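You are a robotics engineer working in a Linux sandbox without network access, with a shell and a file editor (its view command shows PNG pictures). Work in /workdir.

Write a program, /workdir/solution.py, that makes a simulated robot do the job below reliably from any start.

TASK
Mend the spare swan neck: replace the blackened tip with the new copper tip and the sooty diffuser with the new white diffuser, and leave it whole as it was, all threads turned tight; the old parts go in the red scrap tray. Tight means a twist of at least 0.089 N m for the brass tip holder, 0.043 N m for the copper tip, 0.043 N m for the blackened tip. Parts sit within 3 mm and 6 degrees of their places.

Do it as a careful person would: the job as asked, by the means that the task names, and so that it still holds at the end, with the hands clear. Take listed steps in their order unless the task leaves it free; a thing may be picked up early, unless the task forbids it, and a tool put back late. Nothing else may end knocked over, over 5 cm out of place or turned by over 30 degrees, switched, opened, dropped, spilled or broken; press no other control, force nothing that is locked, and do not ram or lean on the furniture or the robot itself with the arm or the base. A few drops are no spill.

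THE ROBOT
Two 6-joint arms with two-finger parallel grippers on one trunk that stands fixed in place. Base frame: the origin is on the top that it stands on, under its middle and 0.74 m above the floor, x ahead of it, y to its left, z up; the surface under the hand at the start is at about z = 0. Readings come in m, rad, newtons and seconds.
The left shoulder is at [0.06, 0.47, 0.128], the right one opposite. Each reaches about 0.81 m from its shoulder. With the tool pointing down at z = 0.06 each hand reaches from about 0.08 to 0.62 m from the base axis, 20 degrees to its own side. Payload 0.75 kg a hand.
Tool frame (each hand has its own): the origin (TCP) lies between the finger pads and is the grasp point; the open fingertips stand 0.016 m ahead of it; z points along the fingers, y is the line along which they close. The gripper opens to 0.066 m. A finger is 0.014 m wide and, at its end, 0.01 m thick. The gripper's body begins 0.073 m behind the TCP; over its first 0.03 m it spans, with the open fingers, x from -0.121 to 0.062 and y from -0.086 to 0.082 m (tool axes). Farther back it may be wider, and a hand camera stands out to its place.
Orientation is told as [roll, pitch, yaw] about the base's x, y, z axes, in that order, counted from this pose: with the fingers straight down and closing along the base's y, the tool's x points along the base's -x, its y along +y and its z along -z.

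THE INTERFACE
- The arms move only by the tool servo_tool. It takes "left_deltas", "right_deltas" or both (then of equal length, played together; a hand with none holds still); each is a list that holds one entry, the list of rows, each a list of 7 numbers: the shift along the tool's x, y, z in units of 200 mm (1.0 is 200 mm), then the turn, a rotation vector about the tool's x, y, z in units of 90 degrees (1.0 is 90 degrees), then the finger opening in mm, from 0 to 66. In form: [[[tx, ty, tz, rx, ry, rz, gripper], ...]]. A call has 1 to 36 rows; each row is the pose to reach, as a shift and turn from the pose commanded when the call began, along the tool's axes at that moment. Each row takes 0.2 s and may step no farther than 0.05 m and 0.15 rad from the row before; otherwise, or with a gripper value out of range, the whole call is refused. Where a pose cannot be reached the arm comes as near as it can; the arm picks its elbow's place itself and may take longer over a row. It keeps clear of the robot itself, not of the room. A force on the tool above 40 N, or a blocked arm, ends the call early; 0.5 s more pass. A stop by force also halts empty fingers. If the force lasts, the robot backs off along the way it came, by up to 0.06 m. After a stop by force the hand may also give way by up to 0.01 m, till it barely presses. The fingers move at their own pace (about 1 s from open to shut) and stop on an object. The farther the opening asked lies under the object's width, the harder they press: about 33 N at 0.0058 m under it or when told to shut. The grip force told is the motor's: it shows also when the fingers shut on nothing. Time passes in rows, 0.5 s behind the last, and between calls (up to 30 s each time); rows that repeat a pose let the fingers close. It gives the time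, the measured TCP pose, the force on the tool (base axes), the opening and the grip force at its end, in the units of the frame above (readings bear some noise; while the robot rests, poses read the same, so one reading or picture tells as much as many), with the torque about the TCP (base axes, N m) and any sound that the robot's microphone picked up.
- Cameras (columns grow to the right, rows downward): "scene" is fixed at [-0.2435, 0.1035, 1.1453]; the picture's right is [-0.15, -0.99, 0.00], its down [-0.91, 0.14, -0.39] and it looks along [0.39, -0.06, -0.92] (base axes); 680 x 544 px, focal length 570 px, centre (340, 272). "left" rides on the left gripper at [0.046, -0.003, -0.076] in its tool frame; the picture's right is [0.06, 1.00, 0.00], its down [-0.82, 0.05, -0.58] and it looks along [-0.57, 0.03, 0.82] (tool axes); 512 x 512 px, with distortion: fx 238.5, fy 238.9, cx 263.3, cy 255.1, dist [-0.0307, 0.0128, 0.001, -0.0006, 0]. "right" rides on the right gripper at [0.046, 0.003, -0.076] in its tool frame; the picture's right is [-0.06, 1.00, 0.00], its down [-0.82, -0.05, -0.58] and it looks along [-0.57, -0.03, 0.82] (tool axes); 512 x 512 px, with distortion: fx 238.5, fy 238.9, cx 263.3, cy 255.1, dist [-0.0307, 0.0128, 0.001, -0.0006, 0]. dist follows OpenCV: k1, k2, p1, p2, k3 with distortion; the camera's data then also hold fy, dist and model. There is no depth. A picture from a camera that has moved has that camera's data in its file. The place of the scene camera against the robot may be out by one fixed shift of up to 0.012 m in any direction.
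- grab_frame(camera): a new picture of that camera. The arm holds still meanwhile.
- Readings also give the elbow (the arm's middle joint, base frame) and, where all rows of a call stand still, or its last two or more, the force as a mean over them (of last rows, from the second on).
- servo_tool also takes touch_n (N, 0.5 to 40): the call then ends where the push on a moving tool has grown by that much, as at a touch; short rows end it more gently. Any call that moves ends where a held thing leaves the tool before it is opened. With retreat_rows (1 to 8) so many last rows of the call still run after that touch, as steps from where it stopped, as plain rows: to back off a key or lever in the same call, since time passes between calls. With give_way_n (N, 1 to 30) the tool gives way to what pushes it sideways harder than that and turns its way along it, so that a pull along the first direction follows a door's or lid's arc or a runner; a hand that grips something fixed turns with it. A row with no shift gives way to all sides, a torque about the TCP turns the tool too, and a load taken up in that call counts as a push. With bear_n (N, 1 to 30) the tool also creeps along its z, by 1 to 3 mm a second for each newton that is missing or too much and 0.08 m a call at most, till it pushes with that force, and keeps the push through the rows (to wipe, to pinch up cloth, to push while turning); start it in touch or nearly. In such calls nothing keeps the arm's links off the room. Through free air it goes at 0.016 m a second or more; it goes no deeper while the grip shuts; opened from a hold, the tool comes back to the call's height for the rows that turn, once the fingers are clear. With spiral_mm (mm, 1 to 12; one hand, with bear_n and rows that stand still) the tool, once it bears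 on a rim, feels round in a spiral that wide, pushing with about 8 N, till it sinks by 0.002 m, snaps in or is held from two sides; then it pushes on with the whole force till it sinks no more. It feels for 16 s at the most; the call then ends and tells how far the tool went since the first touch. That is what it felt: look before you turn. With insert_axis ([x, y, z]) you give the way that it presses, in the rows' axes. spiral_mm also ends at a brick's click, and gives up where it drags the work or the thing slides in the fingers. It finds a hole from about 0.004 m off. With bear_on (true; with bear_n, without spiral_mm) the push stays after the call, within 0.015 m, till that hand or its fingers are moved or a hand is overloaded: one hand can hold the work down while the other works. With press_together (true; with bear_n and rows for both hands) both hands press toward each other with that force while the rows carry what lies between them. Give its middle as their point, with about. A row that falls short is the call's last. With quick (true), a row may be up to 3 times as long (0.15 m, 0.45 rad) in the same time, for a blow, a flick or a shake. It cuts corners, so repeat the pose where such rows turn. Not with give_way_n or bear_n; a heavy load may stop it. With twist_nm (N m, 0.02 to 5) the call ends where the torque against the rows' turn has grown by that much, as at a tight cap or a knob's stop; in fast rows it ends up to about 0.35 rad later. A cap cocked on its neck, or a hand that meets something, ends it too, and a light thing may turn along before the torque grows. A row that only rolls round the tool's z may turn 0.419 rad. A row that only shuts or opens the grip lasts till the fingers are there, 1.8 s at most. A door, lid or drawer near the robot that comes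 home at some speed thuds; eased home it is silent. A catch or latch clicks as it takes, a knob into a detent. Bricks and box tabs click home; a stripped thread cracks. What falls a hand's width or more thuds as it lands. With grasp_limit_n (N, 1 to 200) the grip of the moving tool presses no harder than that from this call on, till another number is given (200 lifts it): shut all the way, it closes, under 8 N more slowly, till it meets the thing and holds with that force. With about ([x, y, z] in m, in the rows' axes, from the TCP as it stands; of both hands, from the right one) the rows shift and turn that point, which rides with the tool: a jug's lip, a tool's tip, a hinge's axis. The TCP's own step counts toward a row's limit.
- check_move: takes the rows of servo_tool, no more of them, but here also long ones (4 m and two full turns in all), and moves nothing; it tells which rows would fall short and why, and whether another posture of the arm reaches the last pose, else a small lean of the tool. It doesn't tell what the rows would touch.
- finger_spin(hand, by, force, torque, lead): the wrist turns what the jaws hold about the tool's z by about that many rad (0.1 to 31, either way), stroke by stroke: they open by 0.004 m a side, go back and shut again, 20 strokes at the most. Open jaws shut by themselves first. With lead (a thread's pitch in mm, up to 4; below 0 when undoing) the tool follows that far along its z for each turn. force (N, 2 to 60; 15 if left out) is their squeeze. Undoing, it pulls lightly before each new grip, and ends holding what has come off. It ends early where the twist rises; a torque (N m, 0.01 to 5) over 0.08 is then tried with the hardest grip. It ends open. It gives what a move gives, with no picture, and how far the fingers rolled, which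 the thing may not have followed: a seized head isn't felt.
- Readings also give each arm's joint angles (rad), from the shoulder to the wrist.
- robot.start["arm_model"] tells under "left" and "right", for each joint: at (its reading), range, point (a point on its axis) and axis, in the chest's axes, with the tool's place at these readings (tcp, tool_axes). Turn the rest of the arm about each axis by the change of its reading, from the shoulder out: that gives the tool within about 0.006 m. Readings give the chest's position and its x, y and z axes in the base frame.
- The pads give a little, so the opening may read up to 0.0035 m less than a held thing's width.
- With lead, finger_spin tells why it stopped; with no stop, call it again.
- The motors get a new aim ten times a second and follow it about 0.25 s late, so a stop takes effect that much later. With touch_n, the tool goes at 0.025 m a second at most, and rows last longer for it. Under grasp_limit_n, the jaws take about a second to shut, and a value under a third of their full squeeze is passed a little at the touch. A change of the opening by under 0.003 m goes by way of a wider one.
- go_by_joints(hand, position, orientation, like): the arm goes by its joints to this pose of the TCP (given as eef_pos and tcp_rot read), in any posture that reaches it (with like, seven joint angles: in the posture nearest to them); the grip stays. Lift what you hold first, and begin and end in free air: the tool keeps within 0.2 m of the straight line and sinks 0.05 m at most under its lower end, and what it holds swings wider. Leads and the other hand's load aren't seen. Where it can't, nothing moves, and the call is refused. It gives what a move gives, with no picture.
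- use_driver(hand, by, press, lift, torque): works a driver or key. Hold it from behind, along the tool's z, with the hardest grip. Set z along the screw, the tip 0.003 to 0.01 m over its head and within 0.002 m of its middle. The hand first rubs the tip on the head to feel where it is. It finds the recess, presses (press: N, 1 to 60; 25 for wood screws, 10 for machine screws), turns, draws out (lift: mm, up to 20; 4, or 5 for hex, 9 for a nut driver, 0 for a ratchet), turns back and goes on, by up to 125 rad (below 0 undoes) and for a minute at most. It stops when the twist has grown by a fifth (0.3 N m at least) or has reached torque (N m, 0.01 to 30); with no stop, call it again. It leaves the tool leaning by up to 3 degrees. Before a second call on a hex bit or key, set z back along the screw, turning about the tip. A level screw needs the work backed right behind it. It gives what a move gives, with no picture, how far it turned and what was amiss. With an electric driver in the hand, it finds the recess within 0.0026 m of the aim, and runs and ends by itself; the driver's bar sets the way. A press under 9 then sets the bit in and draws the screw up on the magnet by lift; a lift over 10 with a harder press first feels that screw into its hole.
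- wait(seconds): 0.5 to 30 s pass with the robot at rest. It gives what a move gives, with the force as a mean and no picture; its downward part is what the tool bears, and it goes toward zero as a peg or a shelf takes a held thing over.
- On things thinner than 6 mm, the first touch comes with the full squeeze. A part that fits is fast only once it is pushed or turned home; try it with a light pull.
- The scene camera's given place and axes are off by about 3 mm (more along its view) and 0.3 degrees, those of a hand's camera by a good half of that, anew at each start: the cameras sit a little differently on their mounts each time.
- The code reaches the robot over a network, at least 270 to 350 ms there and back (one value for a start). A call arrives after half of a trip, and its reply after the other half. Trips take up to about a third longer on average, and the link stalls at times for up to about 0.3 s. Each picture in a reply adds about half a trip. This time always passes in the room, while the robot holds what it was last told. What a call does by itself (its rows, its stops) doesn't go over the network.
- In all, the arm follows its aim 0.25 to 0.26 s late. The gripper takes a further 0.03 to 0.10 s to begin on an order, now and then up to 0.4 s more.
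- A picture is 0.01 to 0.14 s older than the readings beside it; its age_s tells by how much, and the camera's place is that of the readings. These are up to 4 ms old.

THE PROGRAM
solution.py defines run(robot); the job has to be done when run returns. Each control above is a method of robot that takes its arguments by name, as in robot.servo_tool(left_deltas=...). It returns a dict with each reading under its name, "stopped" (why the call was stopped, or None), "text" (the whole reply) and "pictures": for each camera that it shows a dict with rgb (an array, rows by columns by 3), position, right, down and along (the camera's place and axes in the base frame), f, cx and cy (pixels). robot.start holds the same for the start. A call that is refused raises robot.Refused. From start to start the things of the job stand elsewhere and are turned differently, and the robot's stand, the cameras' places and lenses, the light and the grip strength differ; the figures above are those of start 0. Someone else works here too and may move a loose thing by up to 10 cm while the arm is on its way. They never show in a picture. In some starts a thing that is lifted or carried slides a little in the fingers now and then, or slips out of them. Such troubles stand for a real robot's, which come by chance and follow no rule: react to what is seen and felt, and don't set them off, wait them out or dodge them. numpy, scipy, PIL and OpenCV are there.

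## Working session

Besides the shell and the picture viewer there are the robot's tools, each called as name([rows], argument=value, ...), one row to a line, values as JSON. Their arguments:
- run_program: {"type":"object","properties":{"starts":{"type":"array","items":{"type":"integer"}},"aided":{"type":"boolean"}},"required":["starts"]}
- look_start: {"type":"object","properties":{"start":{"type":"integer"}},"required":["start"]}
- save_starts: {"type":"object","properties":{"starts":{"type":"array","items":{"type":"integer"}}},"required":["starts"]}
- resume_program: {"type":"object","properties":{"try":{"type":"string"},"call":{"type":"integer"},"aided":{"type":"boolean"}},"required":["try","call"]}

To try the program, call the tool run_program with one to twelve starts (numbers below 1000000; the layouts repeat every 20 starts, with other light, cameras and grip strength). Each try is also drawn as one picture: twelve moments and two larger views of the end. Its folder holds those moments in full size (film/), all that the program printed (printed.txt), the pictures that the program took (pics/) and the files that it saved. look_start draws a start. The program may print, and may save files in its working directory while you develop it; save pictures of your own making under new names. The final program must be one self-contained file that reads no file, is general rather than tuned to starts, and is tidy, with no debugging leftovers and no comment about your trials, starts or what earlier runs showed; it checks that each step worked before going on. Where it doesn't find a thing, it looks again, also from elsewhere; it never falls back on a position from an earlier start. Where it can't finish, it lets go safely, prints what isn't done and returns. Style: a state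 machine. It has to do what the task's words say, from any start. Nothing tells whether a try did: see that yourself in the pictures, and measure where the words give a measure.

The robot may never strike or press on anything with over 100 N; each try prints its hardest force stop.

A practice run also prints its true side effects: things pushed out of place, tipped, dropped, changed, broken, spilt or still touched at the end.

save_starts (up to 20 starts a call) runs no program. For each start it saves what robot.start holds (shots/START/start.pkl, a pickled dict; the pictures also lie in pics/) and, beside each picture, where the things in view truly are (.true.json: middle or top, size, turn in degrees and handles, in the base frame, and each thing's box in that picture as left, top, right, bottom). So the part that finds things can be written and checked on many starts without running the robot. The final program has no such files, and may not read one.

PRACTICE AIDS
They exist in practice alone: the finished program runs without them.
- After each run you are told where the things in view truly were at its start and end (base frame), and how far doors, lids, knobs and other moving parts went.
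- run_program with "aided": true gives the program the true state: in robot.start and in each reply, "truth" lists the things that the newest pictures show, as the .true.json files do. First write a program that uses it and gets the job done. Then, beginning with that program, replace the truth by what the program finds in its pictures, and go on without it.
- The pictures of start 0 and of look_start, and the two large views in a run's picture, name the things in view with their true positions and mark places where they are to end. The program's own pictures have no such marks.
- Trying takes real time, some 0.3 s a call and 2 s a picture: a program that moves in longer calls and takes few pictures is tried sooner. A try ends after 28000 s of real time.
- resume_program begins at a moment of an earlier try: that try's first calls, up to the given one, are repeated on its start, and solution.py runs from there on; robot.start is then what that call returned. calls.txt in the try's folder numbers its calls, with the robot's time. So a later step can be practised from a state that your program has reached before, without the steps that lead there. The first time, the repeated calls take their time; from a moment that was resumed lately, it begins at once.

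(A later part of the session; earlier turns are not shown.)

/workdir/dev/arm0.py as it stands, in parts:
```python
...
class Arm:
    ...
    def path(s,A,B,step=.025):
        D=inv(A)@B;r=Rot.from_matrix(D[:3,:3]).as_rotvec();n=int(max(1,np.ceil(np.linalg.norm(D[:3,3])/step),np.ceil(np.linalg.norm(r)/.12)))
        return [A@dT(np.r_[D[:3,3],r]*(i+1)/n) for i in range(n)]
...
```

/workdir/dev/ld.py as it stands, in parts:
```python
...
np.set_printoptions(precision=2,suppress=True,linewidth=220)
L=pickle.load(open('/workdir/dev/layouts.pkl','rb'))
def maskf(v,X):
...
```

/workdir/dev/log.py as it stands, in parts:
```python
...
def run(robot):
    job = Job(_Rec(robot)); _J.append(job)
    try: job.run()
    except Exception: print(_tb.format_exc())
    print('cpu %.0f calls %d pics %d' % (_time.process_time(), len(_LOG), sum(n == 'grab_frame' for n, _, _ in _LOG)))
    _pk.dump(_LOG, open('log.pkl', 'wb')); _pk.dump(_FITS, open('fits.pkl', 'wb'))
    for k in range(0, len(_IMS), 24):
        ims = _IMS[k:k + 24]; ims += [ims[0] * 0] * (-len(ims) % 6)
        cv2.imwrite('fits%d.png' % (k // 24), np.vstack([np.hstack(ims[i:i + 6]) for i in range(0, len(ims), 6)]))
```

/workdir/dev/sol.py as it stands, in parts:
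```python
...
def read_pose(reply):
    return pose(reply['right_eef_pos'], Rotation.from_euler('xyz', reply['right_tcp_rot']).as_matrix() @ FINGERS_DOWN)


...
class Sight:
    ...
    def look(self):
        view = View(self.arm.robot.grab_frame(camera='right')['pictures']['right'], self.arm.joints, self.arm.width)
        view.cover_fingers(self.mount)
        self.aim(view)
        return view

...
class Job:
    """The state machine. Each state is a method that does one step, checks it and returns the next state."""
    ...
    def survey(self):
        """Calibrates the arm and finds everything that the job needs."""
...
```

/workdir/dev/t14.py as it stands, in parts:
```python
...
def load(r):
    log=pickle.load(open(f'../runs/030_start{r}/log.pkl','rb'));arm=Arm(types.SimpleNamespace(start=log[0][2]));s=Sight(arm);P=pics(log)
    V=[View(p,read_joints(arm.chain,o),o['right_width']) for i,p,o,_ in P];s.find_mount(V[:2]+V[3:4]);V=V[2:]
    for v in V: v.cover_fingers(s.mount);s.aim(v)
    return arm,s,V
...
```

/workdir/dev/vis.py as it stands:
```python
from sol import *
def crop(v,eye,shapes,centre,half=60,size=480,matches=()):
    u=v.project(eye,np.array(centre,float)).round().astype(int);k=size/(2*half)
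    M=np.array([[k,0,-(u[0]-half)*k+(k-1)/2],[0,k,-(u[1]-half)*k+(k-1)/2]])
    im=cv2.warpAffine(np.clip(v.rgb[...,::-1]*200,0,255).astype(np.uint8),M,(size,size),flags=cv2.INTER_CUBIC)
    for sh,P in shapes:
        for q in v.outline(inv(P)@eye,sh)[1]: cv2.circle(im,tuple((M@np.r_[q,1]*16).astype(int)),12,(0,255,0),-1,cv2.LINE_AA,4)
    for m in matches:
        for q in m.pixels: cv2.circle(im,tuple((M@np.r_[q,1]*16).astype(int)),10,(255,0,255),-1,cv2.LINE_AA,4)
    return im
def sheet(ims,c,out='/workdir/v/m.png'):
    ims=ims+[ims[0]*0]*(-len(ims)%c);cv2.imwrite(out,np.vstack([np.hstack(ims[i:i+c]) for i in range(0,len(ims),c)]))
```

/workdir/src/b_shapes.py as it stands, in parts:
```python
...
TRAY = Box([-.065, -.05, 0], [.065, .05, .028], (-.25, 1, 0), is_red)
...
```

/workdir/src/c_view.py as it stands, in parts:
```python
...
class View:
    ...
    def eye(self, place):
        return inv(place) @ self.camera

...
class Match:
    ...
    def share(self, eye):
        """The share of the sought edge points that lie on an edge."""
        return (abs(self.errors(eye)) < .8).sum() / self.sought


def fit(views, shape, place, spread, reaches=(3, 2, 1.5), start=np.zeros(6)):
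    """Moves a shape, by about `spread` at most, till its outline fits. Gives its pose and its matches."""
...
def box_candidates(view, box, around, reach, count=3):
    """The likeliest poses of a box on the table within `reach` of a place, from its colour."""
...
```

```bash
cd /workdir && cut -c1-170 runs/032_start2/printed.txt | head -150
```

```text
    errors [ 0.   0.5 -0.5 -0.   0.6 -0.3 -1.3  1. ] [173.  -76.1  -3.5] [ 166.  -253.3   -3.5]
  [25] t=59 -> find  tool [ 165.9 -251.3  160.6] w 0.0659 
    track_neck [29] at [172.8 -76.5  -3.5] moved [ 0.2 -0.4  0. ] tilt [-0.  0.] share 0.89
  [29] t=78 -> grip_mounted  tool [173.2 -76.2 231.5] w 0.0499 
    track_neck [32] at [172.9 -76.5  -3.5] moved [ 0.5 -0.6  0. ] tilt [-0.  0.] share 0.85
  [34] t=87 -> lift  tool [173.2 -76.7 160.9] w 0.0271 swan [197 -62  75]/-143/0 white[ 168 -227   28]/-92/0 coppe[  87 -198   15]/-148/0 nicke[176 -78 154]/-143/0 black[
      [35] heard: pop
    measure_held [37] at [172.6 -78.7 203.2] moved [-0.8 -0.   1.4] tilt [0.1 0.5] share 0.72
  [37] t=94 -> park  tool [172.9 -77.4 254.8] w 0.0271 
    measure_held [41] at [ 268.8 -420.5   17.7] moved [-0.3 -0.   0.2] tilt [0.1 0.2] share 0.61
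    lower left 2.9 calls 2 [True, False]
    park [49] at [ 268.8 -420.8   -0.6] moved [ 0.1  0.1 -0. ] tilt [ 0.4 -0. ] share 0.57
  [49] t=116 -> next_step  tool [ 271.2 -421.2  112.6] w 0.0490 swan [197 -62  75]/-143/0 white[ 168 -227   28]/-92/0 coppe[  87 -198   15]/-148/0 nicke[ 271 -421   42]/1
Done: take the shroud off
    track_neck [53] at [173.  -76.4  -3.5] moved [ 0.2 -0.5 -0. ] tilt [-0. -0.] share 0.68
  [53] t=124 -> grip_mounted  tool [173.2 -78.1 233.1] w 0.0499 
    track_neck [56] at [173.1 -76.4  -3.5] moved [-0.  -0.7  0. ] tilt [-0.  0.] share 0.65
  [62] t=140 -> secure  tool [173.3 -76.6 164.2] w 0.0138 
    tighten True 16 20
  [65] t=144 -> next_step  tool [173.3 -76.6 164.4] w 0.0359 swan [197 -62  75]/-143/0 white[ 168 -227   28]/-92/0 coppe[  87 -198   15]/-148/0 nicke[ 271 -421   42]/157/
Done: tighten the holder, so that it stays when the tip is undone
    track_neck [69] at [173.  -76.6  -3.5] moved [ 0.1 -0.7  0. ] tilt [-0.  0.] share 0.60
  [69] t=150 -> grip_mounted  tool [173.1 -76.7 231.1] w 0.0497 
    track_neck [72] at [172.9 -76.5  -3.5] moved [ 0.4 -0.8 -0. ] tilt [-0.  0.] share 0.63
  [74] t=162 -> unscrew  tool [172.9 -76.8 185.3] w 0.0083 
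    pull False [188.9, 189.0, 188.9]
    pull False [190.4, 192.0, 189.8]
    pull False [191.9, 193.6, 192.1]
    pull True [191.8, 194.4]
  [110] t=284 -> lift  tool [172.8 -76.2 196. ] w 0.0086 swan [197 -62  75]/-143/0 white[ 168 -227   28]/-92/0 coppe[  87 -198   15]/-148/0 nicke[ 271 -421   42]/157/0 bl
    measure_held [113] at [172.9 -76.  186.3] moved [ 0.2 -0.  -4.3] tilt [-0.1 -0.7] share 0.59
  [113] t=289 -> scrap  tool [173.  -76.2 215.6] w 0.0086 
    lower left -7.5 calls 2 [False, False]
  [125] t=320 -> next_step  tool [201.  -20.7 250.2] w 0.0195 swan [197 -62  75]/-143/0 white[ 168 -227   28]/-92/0 coppe[  87 -198   15]/-148/0 nicke[ 271 -421   42]/157
Done: scrap the blackened tip
    track_neck [128] at [173.1 -76.4  -3.5] moved [ 0.1 -0.3 -0. ] tilt [-0. -0.] share 0.65
  [128] t=327 -> grip_mounted  tool [172.8 -75.2 231.8] w 0.0504 
    track_neck [131] at [173.5 -76.9  -3.5] moved [ 0.5 -0.4 -0. ] tilt [-0.  0.] share 0.64
  [135] t=343 -> unscrew  tool [173.5 -77.2 163.8] w 0.0145 
    pull False [168.5, 168.6, 168.6]
    pull True [169.3, 172.9]
  [163] t=436 -> lift  tool [173.5 -76.7 174.5] w 0.0138 swan [197 -63  75]/-142/0 white[ 168 -227   28]/-92/0 coppe[  87 -198   15]/-148/0 nicke[ 271 -421   42]/157/0 bl
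    measure_held [166] at [173.2 -77.7 169.4] moved [-0.  -0.  -1.5] tilt [-0.2 -0.5] share 0.60
  [166] t=440 -> park  tool [173.1 -77.9 193.8] w 0.0138 
    measure_held [170] at [ 269.4 -540.2   14. ] moved [ 0.3 -0.  -0.4] tilt [ 0.4 -0.1] share 0.68
    lower left 1.7 calls 2 [True, False]
    park [177] at [ 267.6 -538.8   -1.8] moved [-0.5  0.3  0. ] tilt [ 0.3 -0.1] share 0.78
  [177] t=465 -> next_step  tool [ 267.7 -539.2   56.3] w 0.0359 swan [197 -63  75]/-142/0 white[ 168 -227   28]/-92/0 coppe[  87 -198   15]/-148/0 nicke[ 271 -421   42]/
Done: take the holder off
    track_neck [181] at [172.9 -77.6  -3.5] moved [ 0.  -0.5 -0. ] tilt [-0. -0.] share 0.73
  [181] t=475 -> grip_mounted  tool [172.9 -77.3 232.4] w 0.0498 
    track_neck [184] at [173.3 -78.1  -3.5] moved [ 0.1 -0.5 -0. ] tilt [-0. -0.] share 0.71
  [187] t=485 -> lift  tool [173.2 -78.5 144.3] w 0.0183 swan [197 -63  75]/-142/0 white[ 168 -227   28]/-92/0 coppe[  87 -198   15]/-148/0 nicke[ 271 -421   42]/157/0 bl
    measure_held [190] at [172.9 -77.8 158.1] moved [ 0.7 -0.  -1.8] tilt [-0.2 -0.5] share 0.75
  [190] t=490 -> scrap  tool [172.6 -78.6 178.8] w 0.0183 
    lower left -6.5 calls 2 [True, False]
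  [202] t=521 -> next_step  tool [200.4 -21.8 252.9] w 0.0292 swan [197 -63  75]/-142/0 white[ 168 -227   28]/-92/0 coppe[  87 -198   15]/-148/0 nicke[ 271 -421   42]/157
Done: scrap the sooty diffuser
    find [209] at [ 166.5 -226.2   16.8] moved [-1.1 -0.5  9.3] tilt [-0.8  0.4] share 0.83
  [209] t=539 -> grip_loose  tool [ 166.2 -224.3  141.1] w 0.0504 
    grip_loose [215] at [ 167.3 -226.7   16.8] moved [-0.5 -0.7 -0. ] tilt [-0.8  0.4] share 0.77
  [218] t=559 -> lift  tool [ 167.4 -226.8   35.3] w 0.0184 swan [197 -63  75]/-142/0 white[ 169 -227   28]/-91/0 coppe[  87 -198   15]/-148/0 nicke[ 271 -421   42]/157/0
    measure_held [221] at [ 168.  -225.    43.4] moved [ 0.6 -0.  -0.4] tilt [-0.4 -0.3] share 0.66
  [221] t=564 -> mount  tool [ 167.5 -225.3   62.2] w 0.0184 
    measure_held [224] at [173.6 -79.4 212.1] moved [ 0.2 -0.  -0.4] tilt [ 0.  -0.1] share 0.65
    track_neck [224] at [172.9 -77.4  -3.5] moved [ 0.  -0.5 -0. ] tilt [-0. -0.] share 0.73
    measure_held [228] at [173.1 -78.  155.1] moved [-0. -0. -0.] tilt [-0.2 -0. ] share 0.69
    track_neck [228] at [173.4 -77.9  -3.5] moved [ 0.  -0.5  0. ] tilt [-0. -0.] share 0.72
    measure_held [233] at [173.9 -78.2 150.2] moved [-0. -0.  0.] tilt [-0.2  0. ] share 0.68
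    track_neck [233] at [173.1 -78.2  -3.5] moved [ 0.2 -0.4  0. ] tilt [-0.  0.] share 0.73
    lower left -0.4 calls 2 [True, False]
  [237] t=596 -> check  tool [173.3 -79.  143.6] w 0.0405 
    track_neck [241] at [173.3 -78.3  -3.5] moved [ 0.3 -0.4 -0. ] tilt [ 0. -0.] share 0.53
    check [241] at [173.1 -78.7 123.7] moved [ 0.1 -0.4 -0.8] tilt [ 0. -0.] share 0.72
  [241] t=605 -> next_step  tool [173.  -79.7 173. ] w 0.0405 swan [197 -63  75]/-142/0 white[176 -80 136]/-49/0 coppe[  87 -198   15]/-148/0 nicke[ 271 -421   42]/157/0 
Done: fit the white diffuser
    find [250] at [ 268.1 -538.3   -2.5] moved [ -0.5  -0.8 -10.1] tilt [ 0.1 -0.9] share 0.85
  [250] t=630 -> grip_loose  tool [ 269.3 -537.6  142.4] w 0.0501 
    grip_loose [256] at [ 268.4 -538.7   -2.5] moved [ 0.4 -0.4  0. ] tilt [ 0.1 -0.9] share 0.89
  [260] t=652 -> lift  tool [ 269.  -539.2   20.8] w 0.0135 swan [197 -63  75]/-142/0 white[176 -80 136]/-49/0 coppe[  87 -198   15]/-148/0 nicke[ 271 -421   42]/157/0 bl
    measure_held [263] at [ 269.3 -538.4   25. ] moved [ 0.3 -0.   0.2] tilt [-0.3 -0.7] share 0.70
  [263] t=656 -> mount  tool [ 269.1 -538.7   48.2] w 0.0135 
    measure_held [267] at [173.  -76.7 211.7] moved [ 0.1 -0.   0.2] tilt [ 0.1 -0.1] share 0.54
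    track_neck [267] at [172.8 -77.9  -3.5] moved [ 0.4 -0.2  0. ] tilt [ 0. -0.] share 0.62
    measure_held [270] at [173.2 -77.6 155.9] moved [-0.2 -0.   0.3] tilt [-0.  -0.1] share 0.57
    track_neck [270] at [173.4 -77.9  -3.5] moved [ 0.2 -0.3  0. ] tilt [ 0. -0.] share 0.65
    measure_held [273] at [173.1 -77.6 150. ] moved [ 0.  0. -0.] tilt [-0.1 -0.1] share 0.59
    track_neck [273] at [173.  -78.2  -3.5] moved [ 0.6 -0.4  0. ] tilt [-0. -0.] share 0.50
    lower left -0.4 calls 2 [True, False]
  [277] t=689 -> screw  tool [172.5 -78.5 168.1] w 0.0135 
    pull False [165.3, 165.6, 165.6]
    tighten False 4 2 6 2
    tighten True -1 1 3 7 2 2 1 4 3 -1 1 3 1 1 3 2 6 1 3 3 0 2 5 3 5 0 1 1 1 3 8 5 6 5 14 16 22
  [340] t=811 -> check  tool [171.9 -78.4 163.6] w 0.0359 
    track_neck [344] at [172.3 -79.8  -3.5] moved [ 0.5 -0.   0. ] tilt [-0.  0.] share 0.60
    check [344] at [171.9 -79.3 138.9] moved [-0.7 -0.  -1.6] tilt [-0.  0.] share 0.74
  [344] t=820 -> next_step  tool [173.4 -78.8 192.2] w 0.0359 swan [195 -64  75]/-142/0 white[175 -81 136]/-50/0 coppe[  87 -198   15]/-148/0 nicke[ 271 -421   42]/157/0 
Done: screw the holder on
    find [352] at [  85.  -197.8   -5. ] moved [  0.6  -0.6 -12.5] tilt [-0.7  0.7] share 0.94
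  [352] t=838 -> grip_loose  tool [  85.4 -198.7  141.6] w 0.0498 
    grip_loose [358] at [  85.9 -198.    -4.9] moved [ 0.9 -0.2 -0. ] tilt [-0.7  0.7] share 0.94
  [363] t=858 -> lift  tool [  85.7 -198.1   21. ] w 0.0086 swan [195 -64  75]/-142/0 white[175 -81 136]/-50/0 coppe[  87 -198   15]/-148/0 nicke[ 271 -421   42]/157/0 bl
    measure_held [366] at [  85.4 -196.3   24.7] moved [ 0.1 -0.   0.5] tilt [-0.2  0.5] share 0.63
  [366] t=863 -> mount  tool [  85.5 -196.6   50.1] w 0.0086 
    measure_held [369] at [172.9 -79.2 213.3] moved [ 0.  -0.   0.4] tilt [0.2 0. ] share 0.51
    track_neck [369] at [171.7 -79.   -3.5] moved [ 0.2 -0.6 -0. ] tilt [0. 0.] share 0.60
    measure_held [374] at [172.4 -79.1 175.7] moved [-0.2 -0.   0.2] tilt [0.1 0.1] share 0.55
    track_neck [374] at [172.1 -79.2  -3.5] moved [ 0.3 -0.4  0. ] tilt [-0. -0.] share 0.58
    measure_held [376] at [172.6 -78.8 169.2] moved [-0.2 -0.   0.3] tilt [-0.1 -0.1] share 0.55
    track_neck [376] at [172.1 -79.3  -3.5] moved [ 0.5 -0.4  0. ] tilt [ 0. -0.] share 0.56
    lower left 0.5 calls 2 [True, False]
  [380] t=891 -> screw  tool [171.9 -78.9 189.6] w 0.0086 
    pull False [187.1, 187.1, 187.1]
    tighten False 6 1 5 3 5
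    tighten True -2 3 -1 2 3 3 4 0 0 7 1 3 2 -5 1 4 -1 6 1 0 4 2 2 3 3 5 3 5 8 8 8 12
  [439] t=1007 -> check  tool [172.  -79.1 186.1] w 0.0306 
    track_neck [443] at [171.8 -79.1  -3.5] moved [ 0.3 -0.6 -0. ] tilt [ 0. -0.] share 0.72
    check [443] at [171.7 -79.  159.8] moved [-0.2  0.  -0.7] tilt [ 0. -0.] share 0.84
  [443] t=1016 -> next_step  tool [172.1 -79.4 213.6] w 0.0306 swan [195 -64  75]/-142/0 white[175 -81 136]/-50/0 coppe[175 -80 179]/-30/0 nicke[ 271 -421   42]/157/0 bla
Done: screw the copper tip in
Traceback (most recent call last):
  File "solution.py", line 1312, in run
    try: job.run()
         ~~~~~~~^^
  File "solution.py", line 834, in run
    state = state()
  File "solution.py", line 1294, in g
    n = len(_LOG); r = f(s, *a, **k); after(s, r, n); return r
                       ~^^^^^^^^^^^^
  File "solution.py", line 1020, in find
    place, share = locate(views, part.shape, start, (.012, .012, .015), tilt=.03)
                   ~~~~~~^^^^^^^^^^^^^^^^^^^^^^^^^^^^^^^^^^^^^^^^^^^^^^^^^^^^^^^^
  File "solution.py", line 1283, in locate
    P, share = _locate(views, shape, place, reach, tilt); who = sys._getframe(1).f_code.co_name
               ~~~~~~~^^^^^^^^^^^^^^^^^^^^^^^^^^^^^^^^^^
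  File "solution.py", line 381, in locate
    scores = sum(view.support(view.eye(place), shape, shifts, 1.3) for view in views)
  File "solution.py", line 381, in <genexpr>
    scores = sum(view.support(view.eye(place), shape, shifts, 1.3) for view in views)
                 ~~~~~~~~~~~~^^^^^^^^^^^^^^^^^^^^^^^^^^^^^^^^^^^^^
  File "solution.py", line 327, in support
    inner, outer = (sample(image, pixels + normals * side * blur) for side in (-1, 1))
    ^^^^^^^^^^^^
  File "solution.py", line 327, in <genexpr>
    inner, outer = (sample(image, pixels + normals * side * blur) for side in (-1, 1))
                    ~~~~~~^^^^^^^^^^^^^^^^^^^^^^^^^^^^^^^^^^^^^^^
  File "solution.py", line 252, in sample
    values = cv2.remap(image, padded, None, cv2.INTER_LINEAR)
cv2.error: OpenCV(4.12.0) /io/opencv/modules/imgproc/src/imgwarp.cpp:1713: error: (-215:Assertion failed) dst.cols < SHRT_MAX && dst.rows < SHRT_MAX && src.cols < SHRT_MA
```

View /workdir/runs/032_start2/fits0.png

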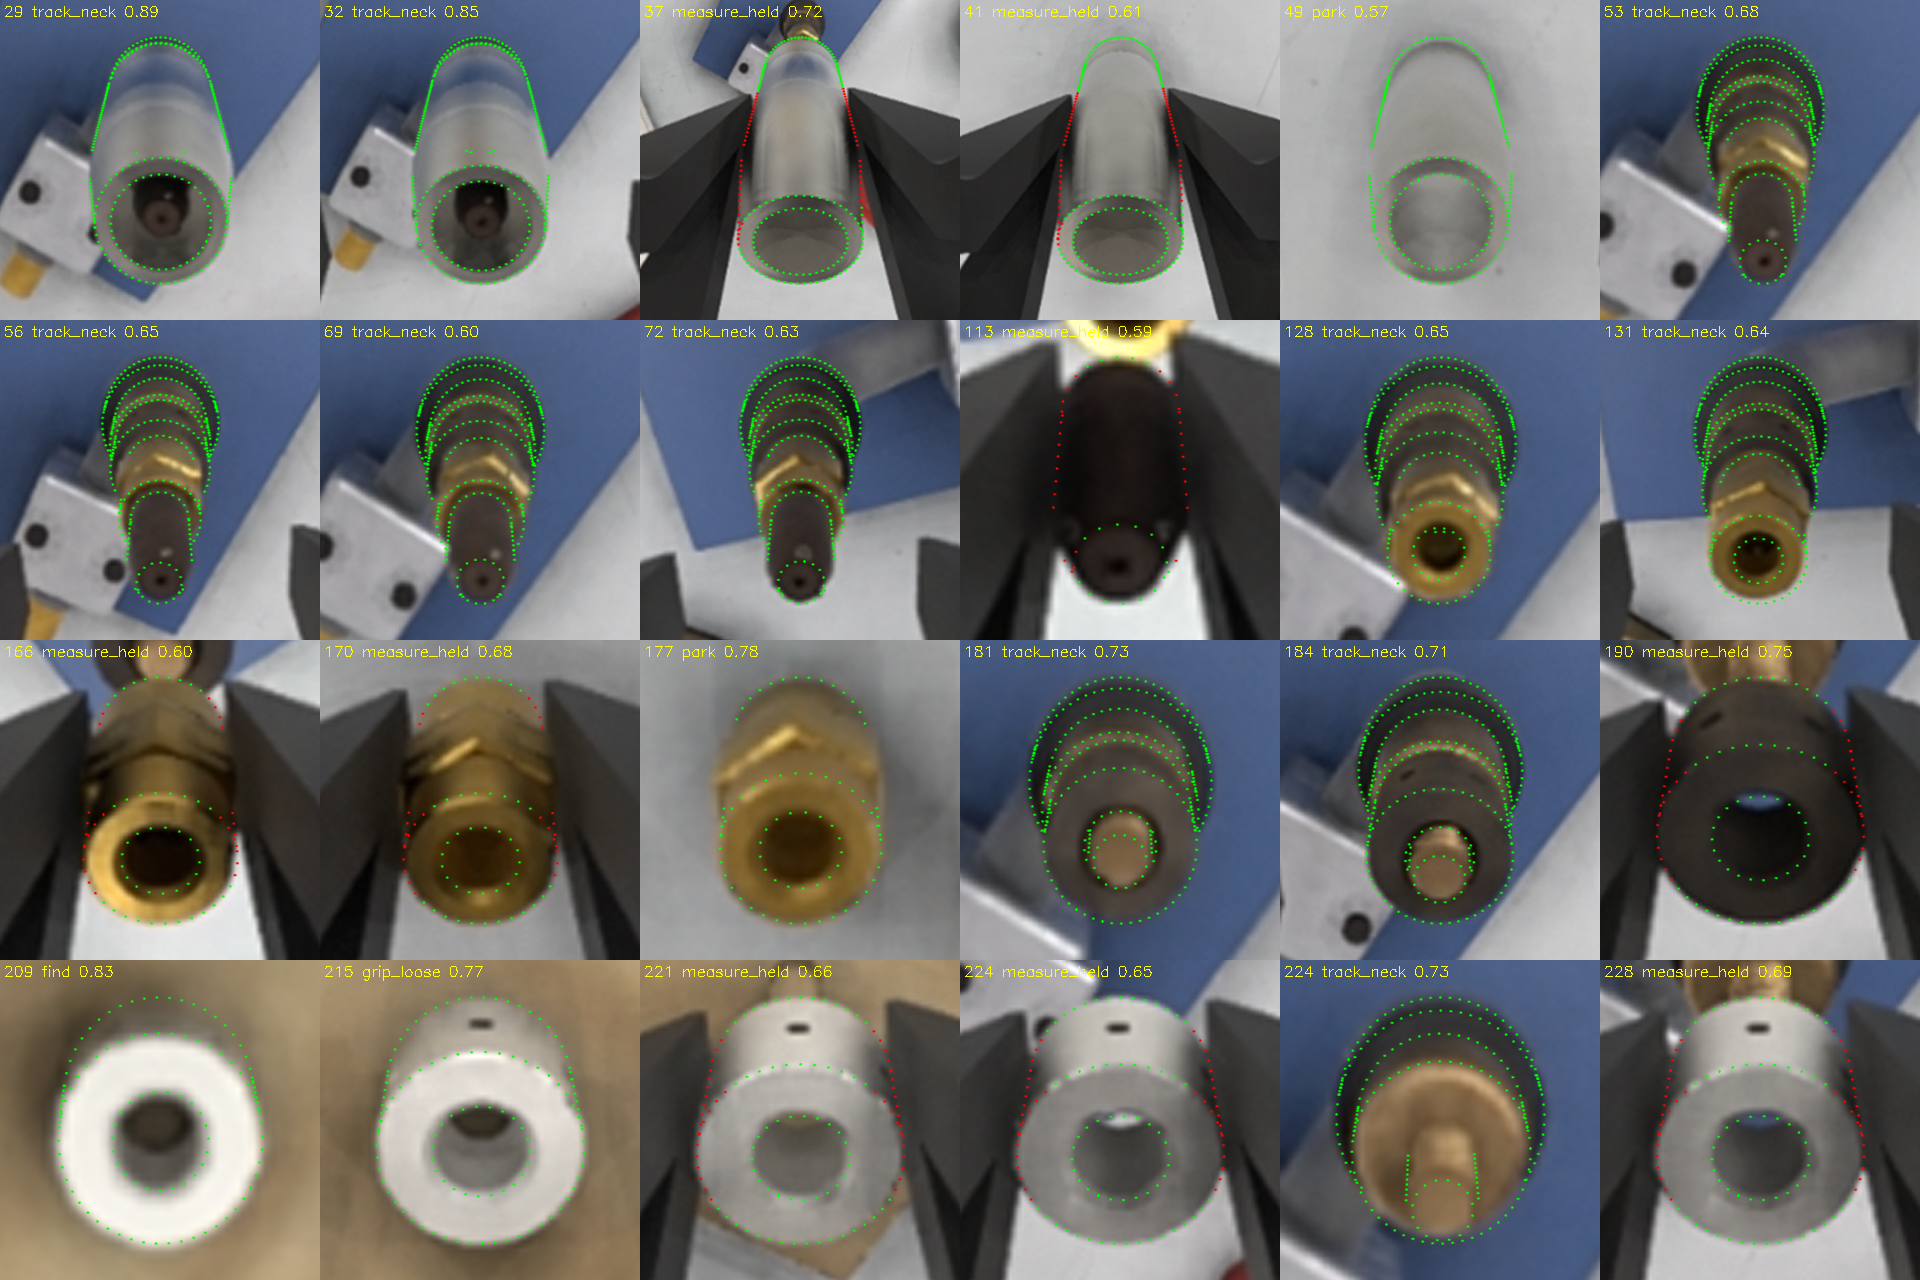

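View /workdir/runs/032_start2/fits1.png

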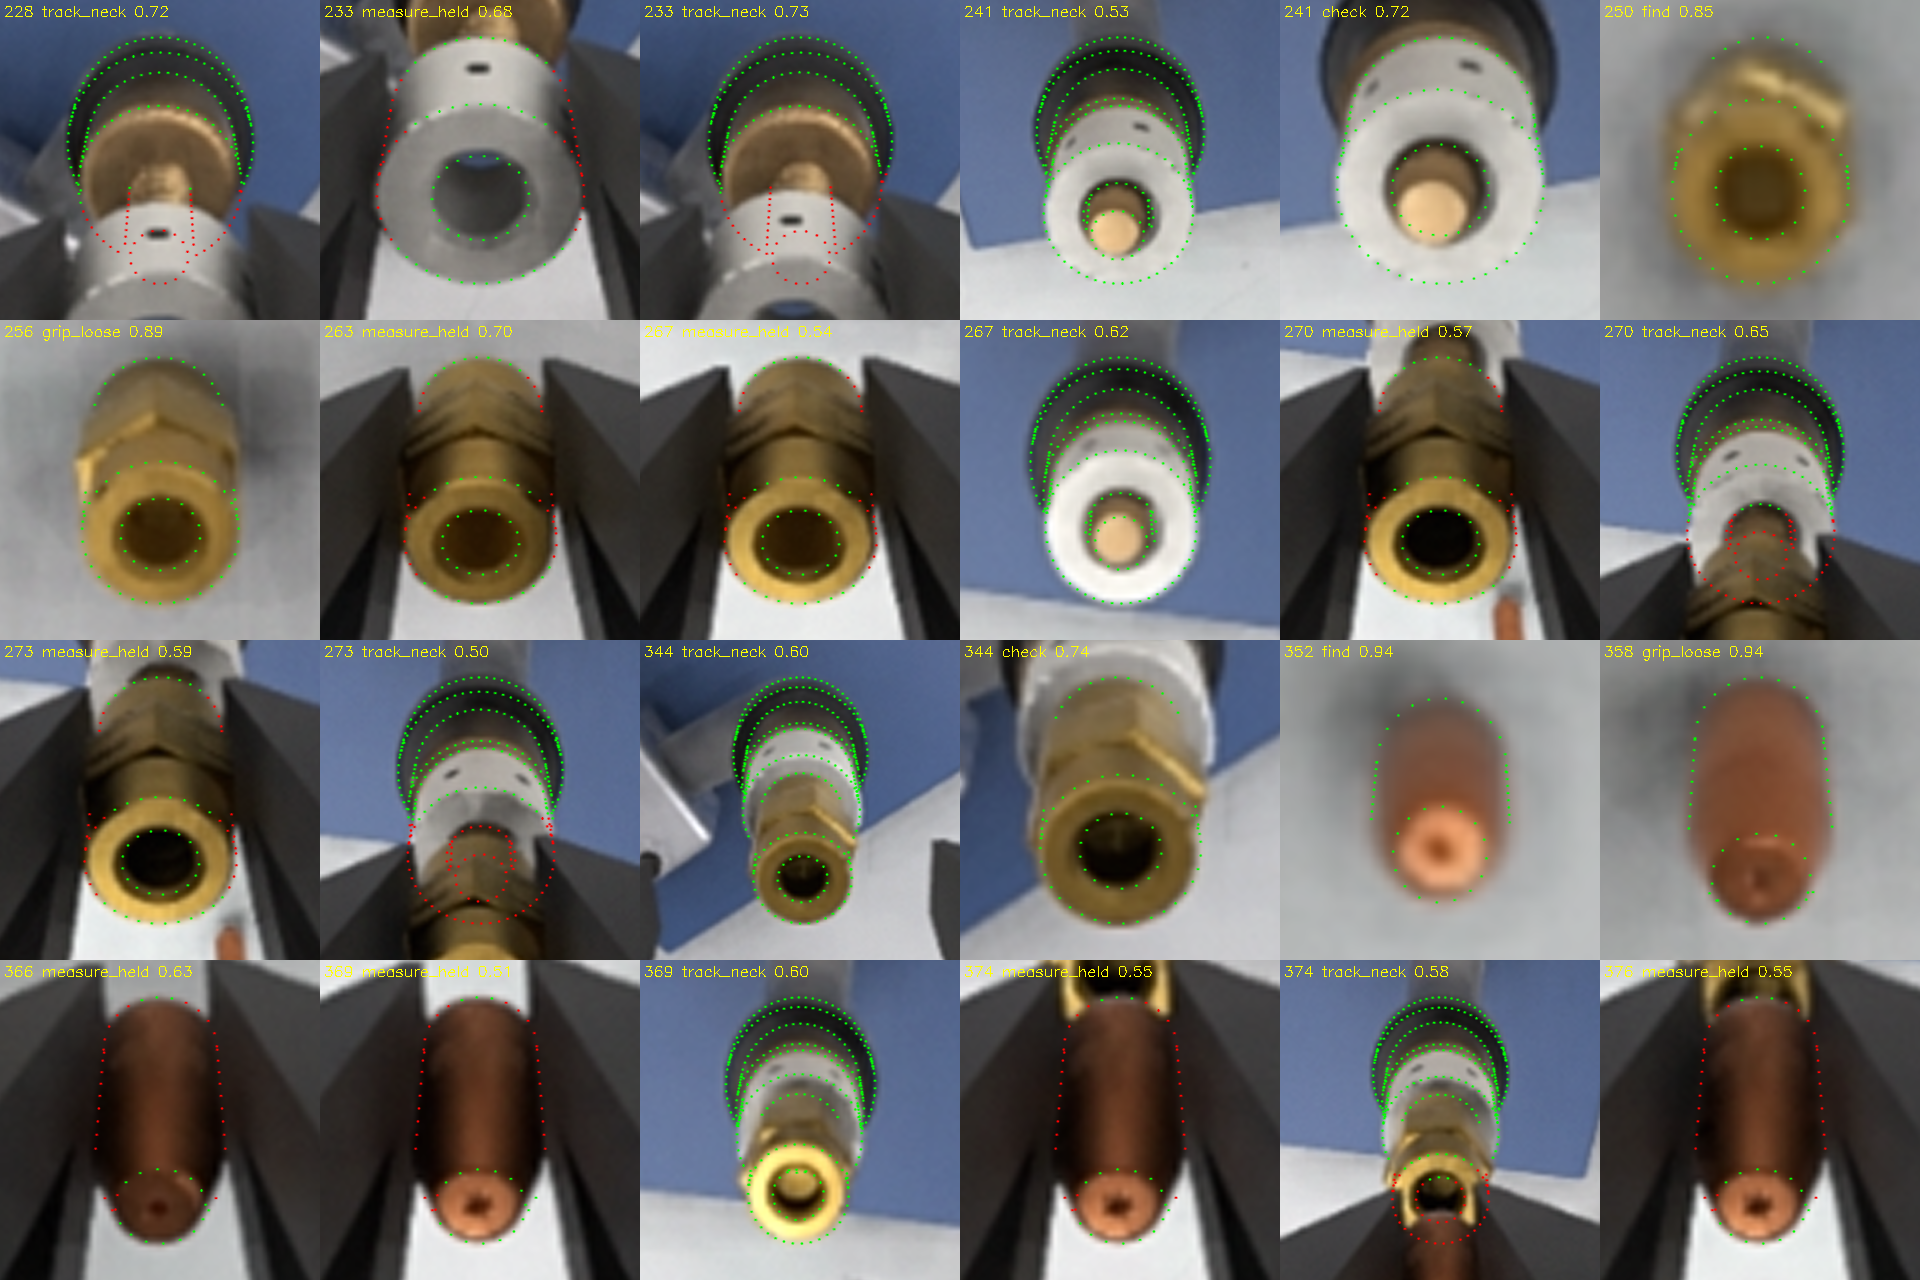

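```bash
cd /workdir && ls runs/032_start4/pics | tr '\n' ' ' | cut -c1-900; python3 - <<'E'
import pickle,cv2,numpy as np
L=pickle.load(open('runs/032_start4/log.pkl','rb'))
ims=[]
for i,(n,kw,o) in enumerate(L):
    if n=='grab_frame' and (100<i<113 or 178<i<187):
        im=o['pictures']['right']['rgb'][...,::-1].copy();cv2.putText(im,str(i),(5,20),0,.7,(0,255,255),2);ims.append(im)
ims=ims[:6];ims+=[ims[0]*0]*(-len(ims)%3)
cv2.imwrite('v/m.png',np.vstack([np.hstack(ims[i:i+3]) for i in range(0,len(ims),3)]))
E
```

```text
000_left.json 000_left.png 000_right.json 000_right.png 000_scene.json 000_scene.png 005_right.json 005_right.png 007_right.json 007_right.png 008_right.json 008_right.png 011_right.json 011_right.png 013_right.json 013_right.png 016_right.json 016_right.png 019_right.json 019_right.png 021_right.json 021_right.png 024_right.json 024_right.png 026_right.json 026_right.png 029_right.json 029_right.png 032_right.json 032_right.png 038_right.json 038_right.png 041_right.json 041_right.png 050_right.json 050_right.png 056_right.json 056_right.png 066_right.json 066_right.png 071_right.json 071_right.png 074_right.json 074_right.png 085_right.json 085_right.png 089_right.json 089_right.png 124_right.json 124_right.png 128_right.json 128_right.png 138_right.json 138_right.png 142_right.json 142_right.png 145_right.json 145_right.png 184_right.json 184_right.png 190_right.json 190_right.png 198
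```

View /workdir/v/m.png

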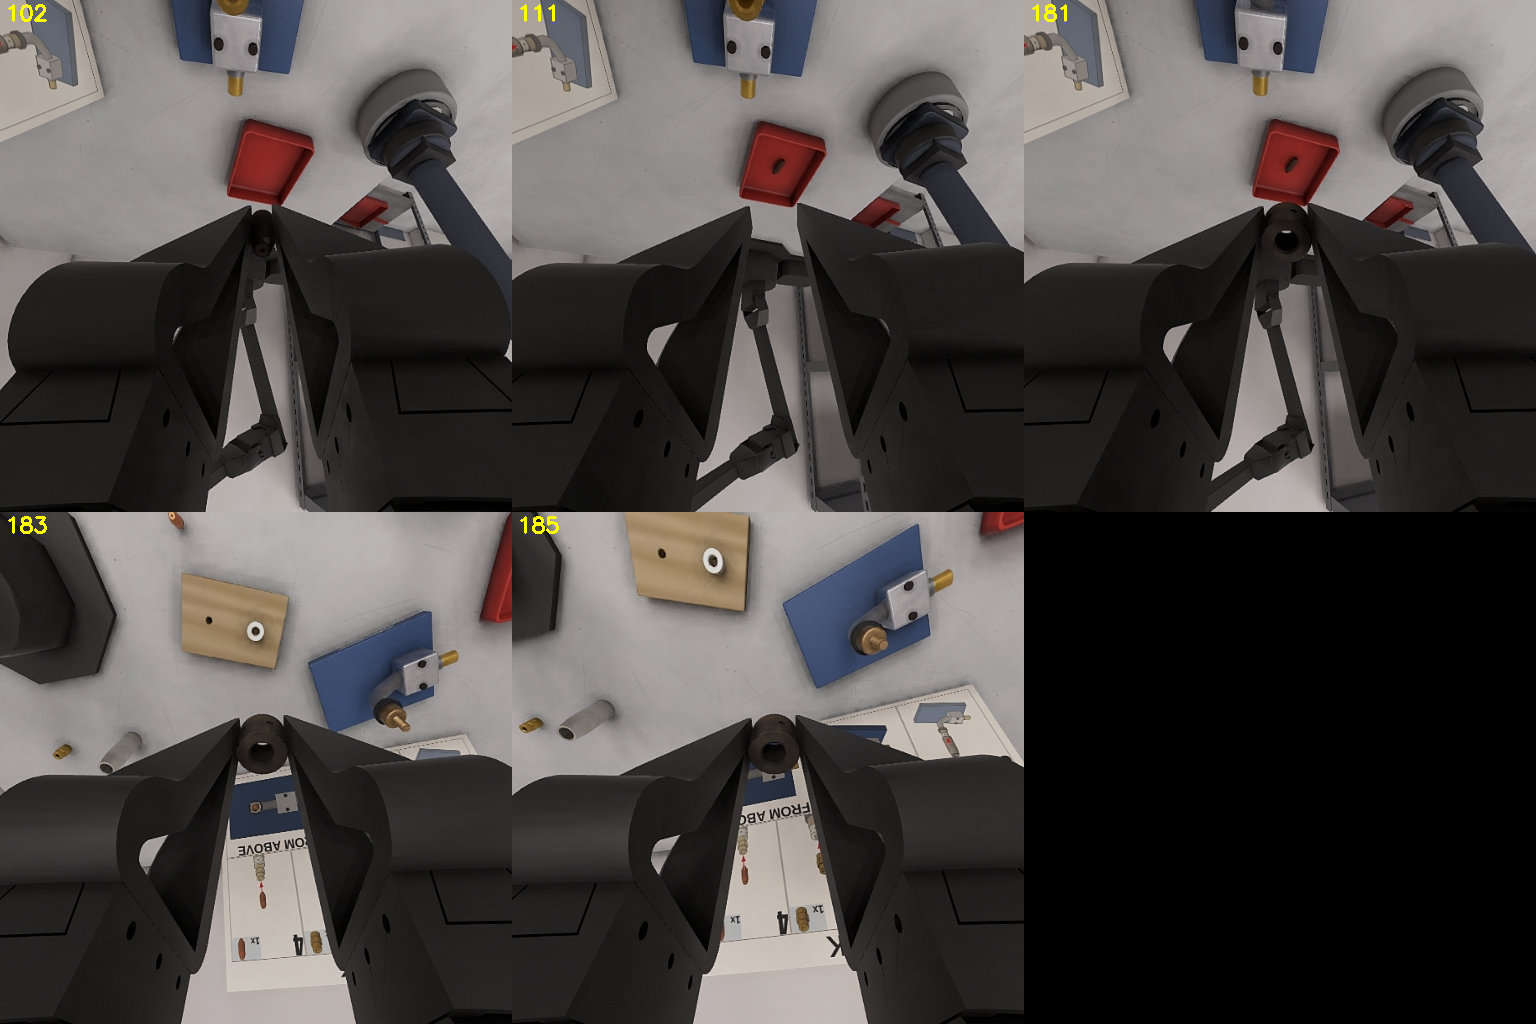

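```bash
cd /workdir && cat > dev/rp.py <<'E'
from vis import *
import pickle,os,time,sys
np.set_printoptions(precision=2,suppress=True,linewidth=220)
LAY=pickle.load(open('/workdir/dev/layouts.pkl','rb'))
class Rep:
    Refused=KeyError
    def __init__(s,L): s.L=L;s.i=0;s.start=L[0][2]
    def __getattr__(s,n):
        def f(**kw):
            s.i+=1;assert s.L[s.i][0]==n,(s.i,n,s.L[s.i][0]);return s.L[s.i][2]
        return f
class Run:
    def __init__(s,name):
        d=f'/workdir/runs/{name}/';s.L=pickle.load(open(d+'log.pkl','rb'));s.job=j=Job(Rep(s.L));s.F=pickle.load(open(d+'fits.pkl','rb'))
        if not os.path.exists(d+'cal.pkl'):
            j.survey();pickle.dump((j.arm.chain.errors,j.sight.mount,j.bench.neck,j.bench.board,j.bench.tray),open(d+'cal.pkl','wb'))
        j.arm.chain.errors,j.sight.mount,j.bench.neck,j.bench.board,j.bench.tray=pickle.load(open(d+'cal.pkl','rb'))
        s.pics=[i for i,(n,_,_) in enumerate(s.L) if n=='grab_frame']
    def reply(s,i):
        while 'right_eef_pos' not in s.L[i][2]: i-=1
        return s.L[i][2]
    def view(s,i):
        j=s.job;j.arm.reply=s.reply(i);j.robot.i=i-1;v=j.sight.look();v.n=i;return v
    def truth(s,i):
        T={}
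        for n,kw,o in s.L[:i+1]:
            for t in o.get('truth',[]): T[t['name']]=t
        return T
    def show(s,ids,c=3,size=512):
        ims=[]
        for i in ids:
            im=cv2.resize(s.L[i][2]['pictures']['right']['rgb'][...,::-1].copy(),(size,size));cv2.putText(im,str(i),(5,20),0,.7,(0,255,255),2);ims.append(im)
        sheet(ims,c)
E
cd dev && cat > t20.py <<'E'
from rp import *
R=Run('032_start4');b=R.job.bench;ims=[]
for n in (102,111,181):
    v=R.view(n)
    for P in box_candidates(v,TRAY,b.tray[:3,3],.22):
        Q,(m,)=fit([v],TRAY,P,[.02,.02,0,0,0,.2],(7,5,3,2));print(n,P[:3,3],Q[:3,3],m.share(v.eye(Q)))
        ims.append(crop(v,v.eye(Q),[(TRAY,np.eye(4))],[0,0,0],70,480,[m]))
sheet(ims,3)
E
python3 t20.py
```

```text
102 [0.12 0.13 0.  ] [ 0.12  0.14 -0.  ] 0.5542857142857143
102 [0.11 0.19 0.  ] [ 0.11  0.16 -0.  ] 0.39490445859872614
102 [-0.11  0.15  0.  ] [-0.1   0.16  0.  ] 0.43037974683544306
111 [0.12 0.13 0.  ] [ 0.12  0.14 -0.  ] 0.4301675977653631
111 [0.11 0.19 0.  ] [ 0.11  0.2  -0.  ] 0.19745222929936307
111 [0.12 0.07 0.  ] [0.12 0.07 0.  ] 0.14285714285714285
181 [0.12 0.13 0.  ] [ 0.11  0.14 -0.  ] 0.44505494505494503
181 [0.11 0.19 0.  ] [ 0.11  0.19 -0.  ] 0.23684210526315788
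181 [0.12 0.07 0.  ] [0.12 0.07 0.  ] 0.19387755102040816
```

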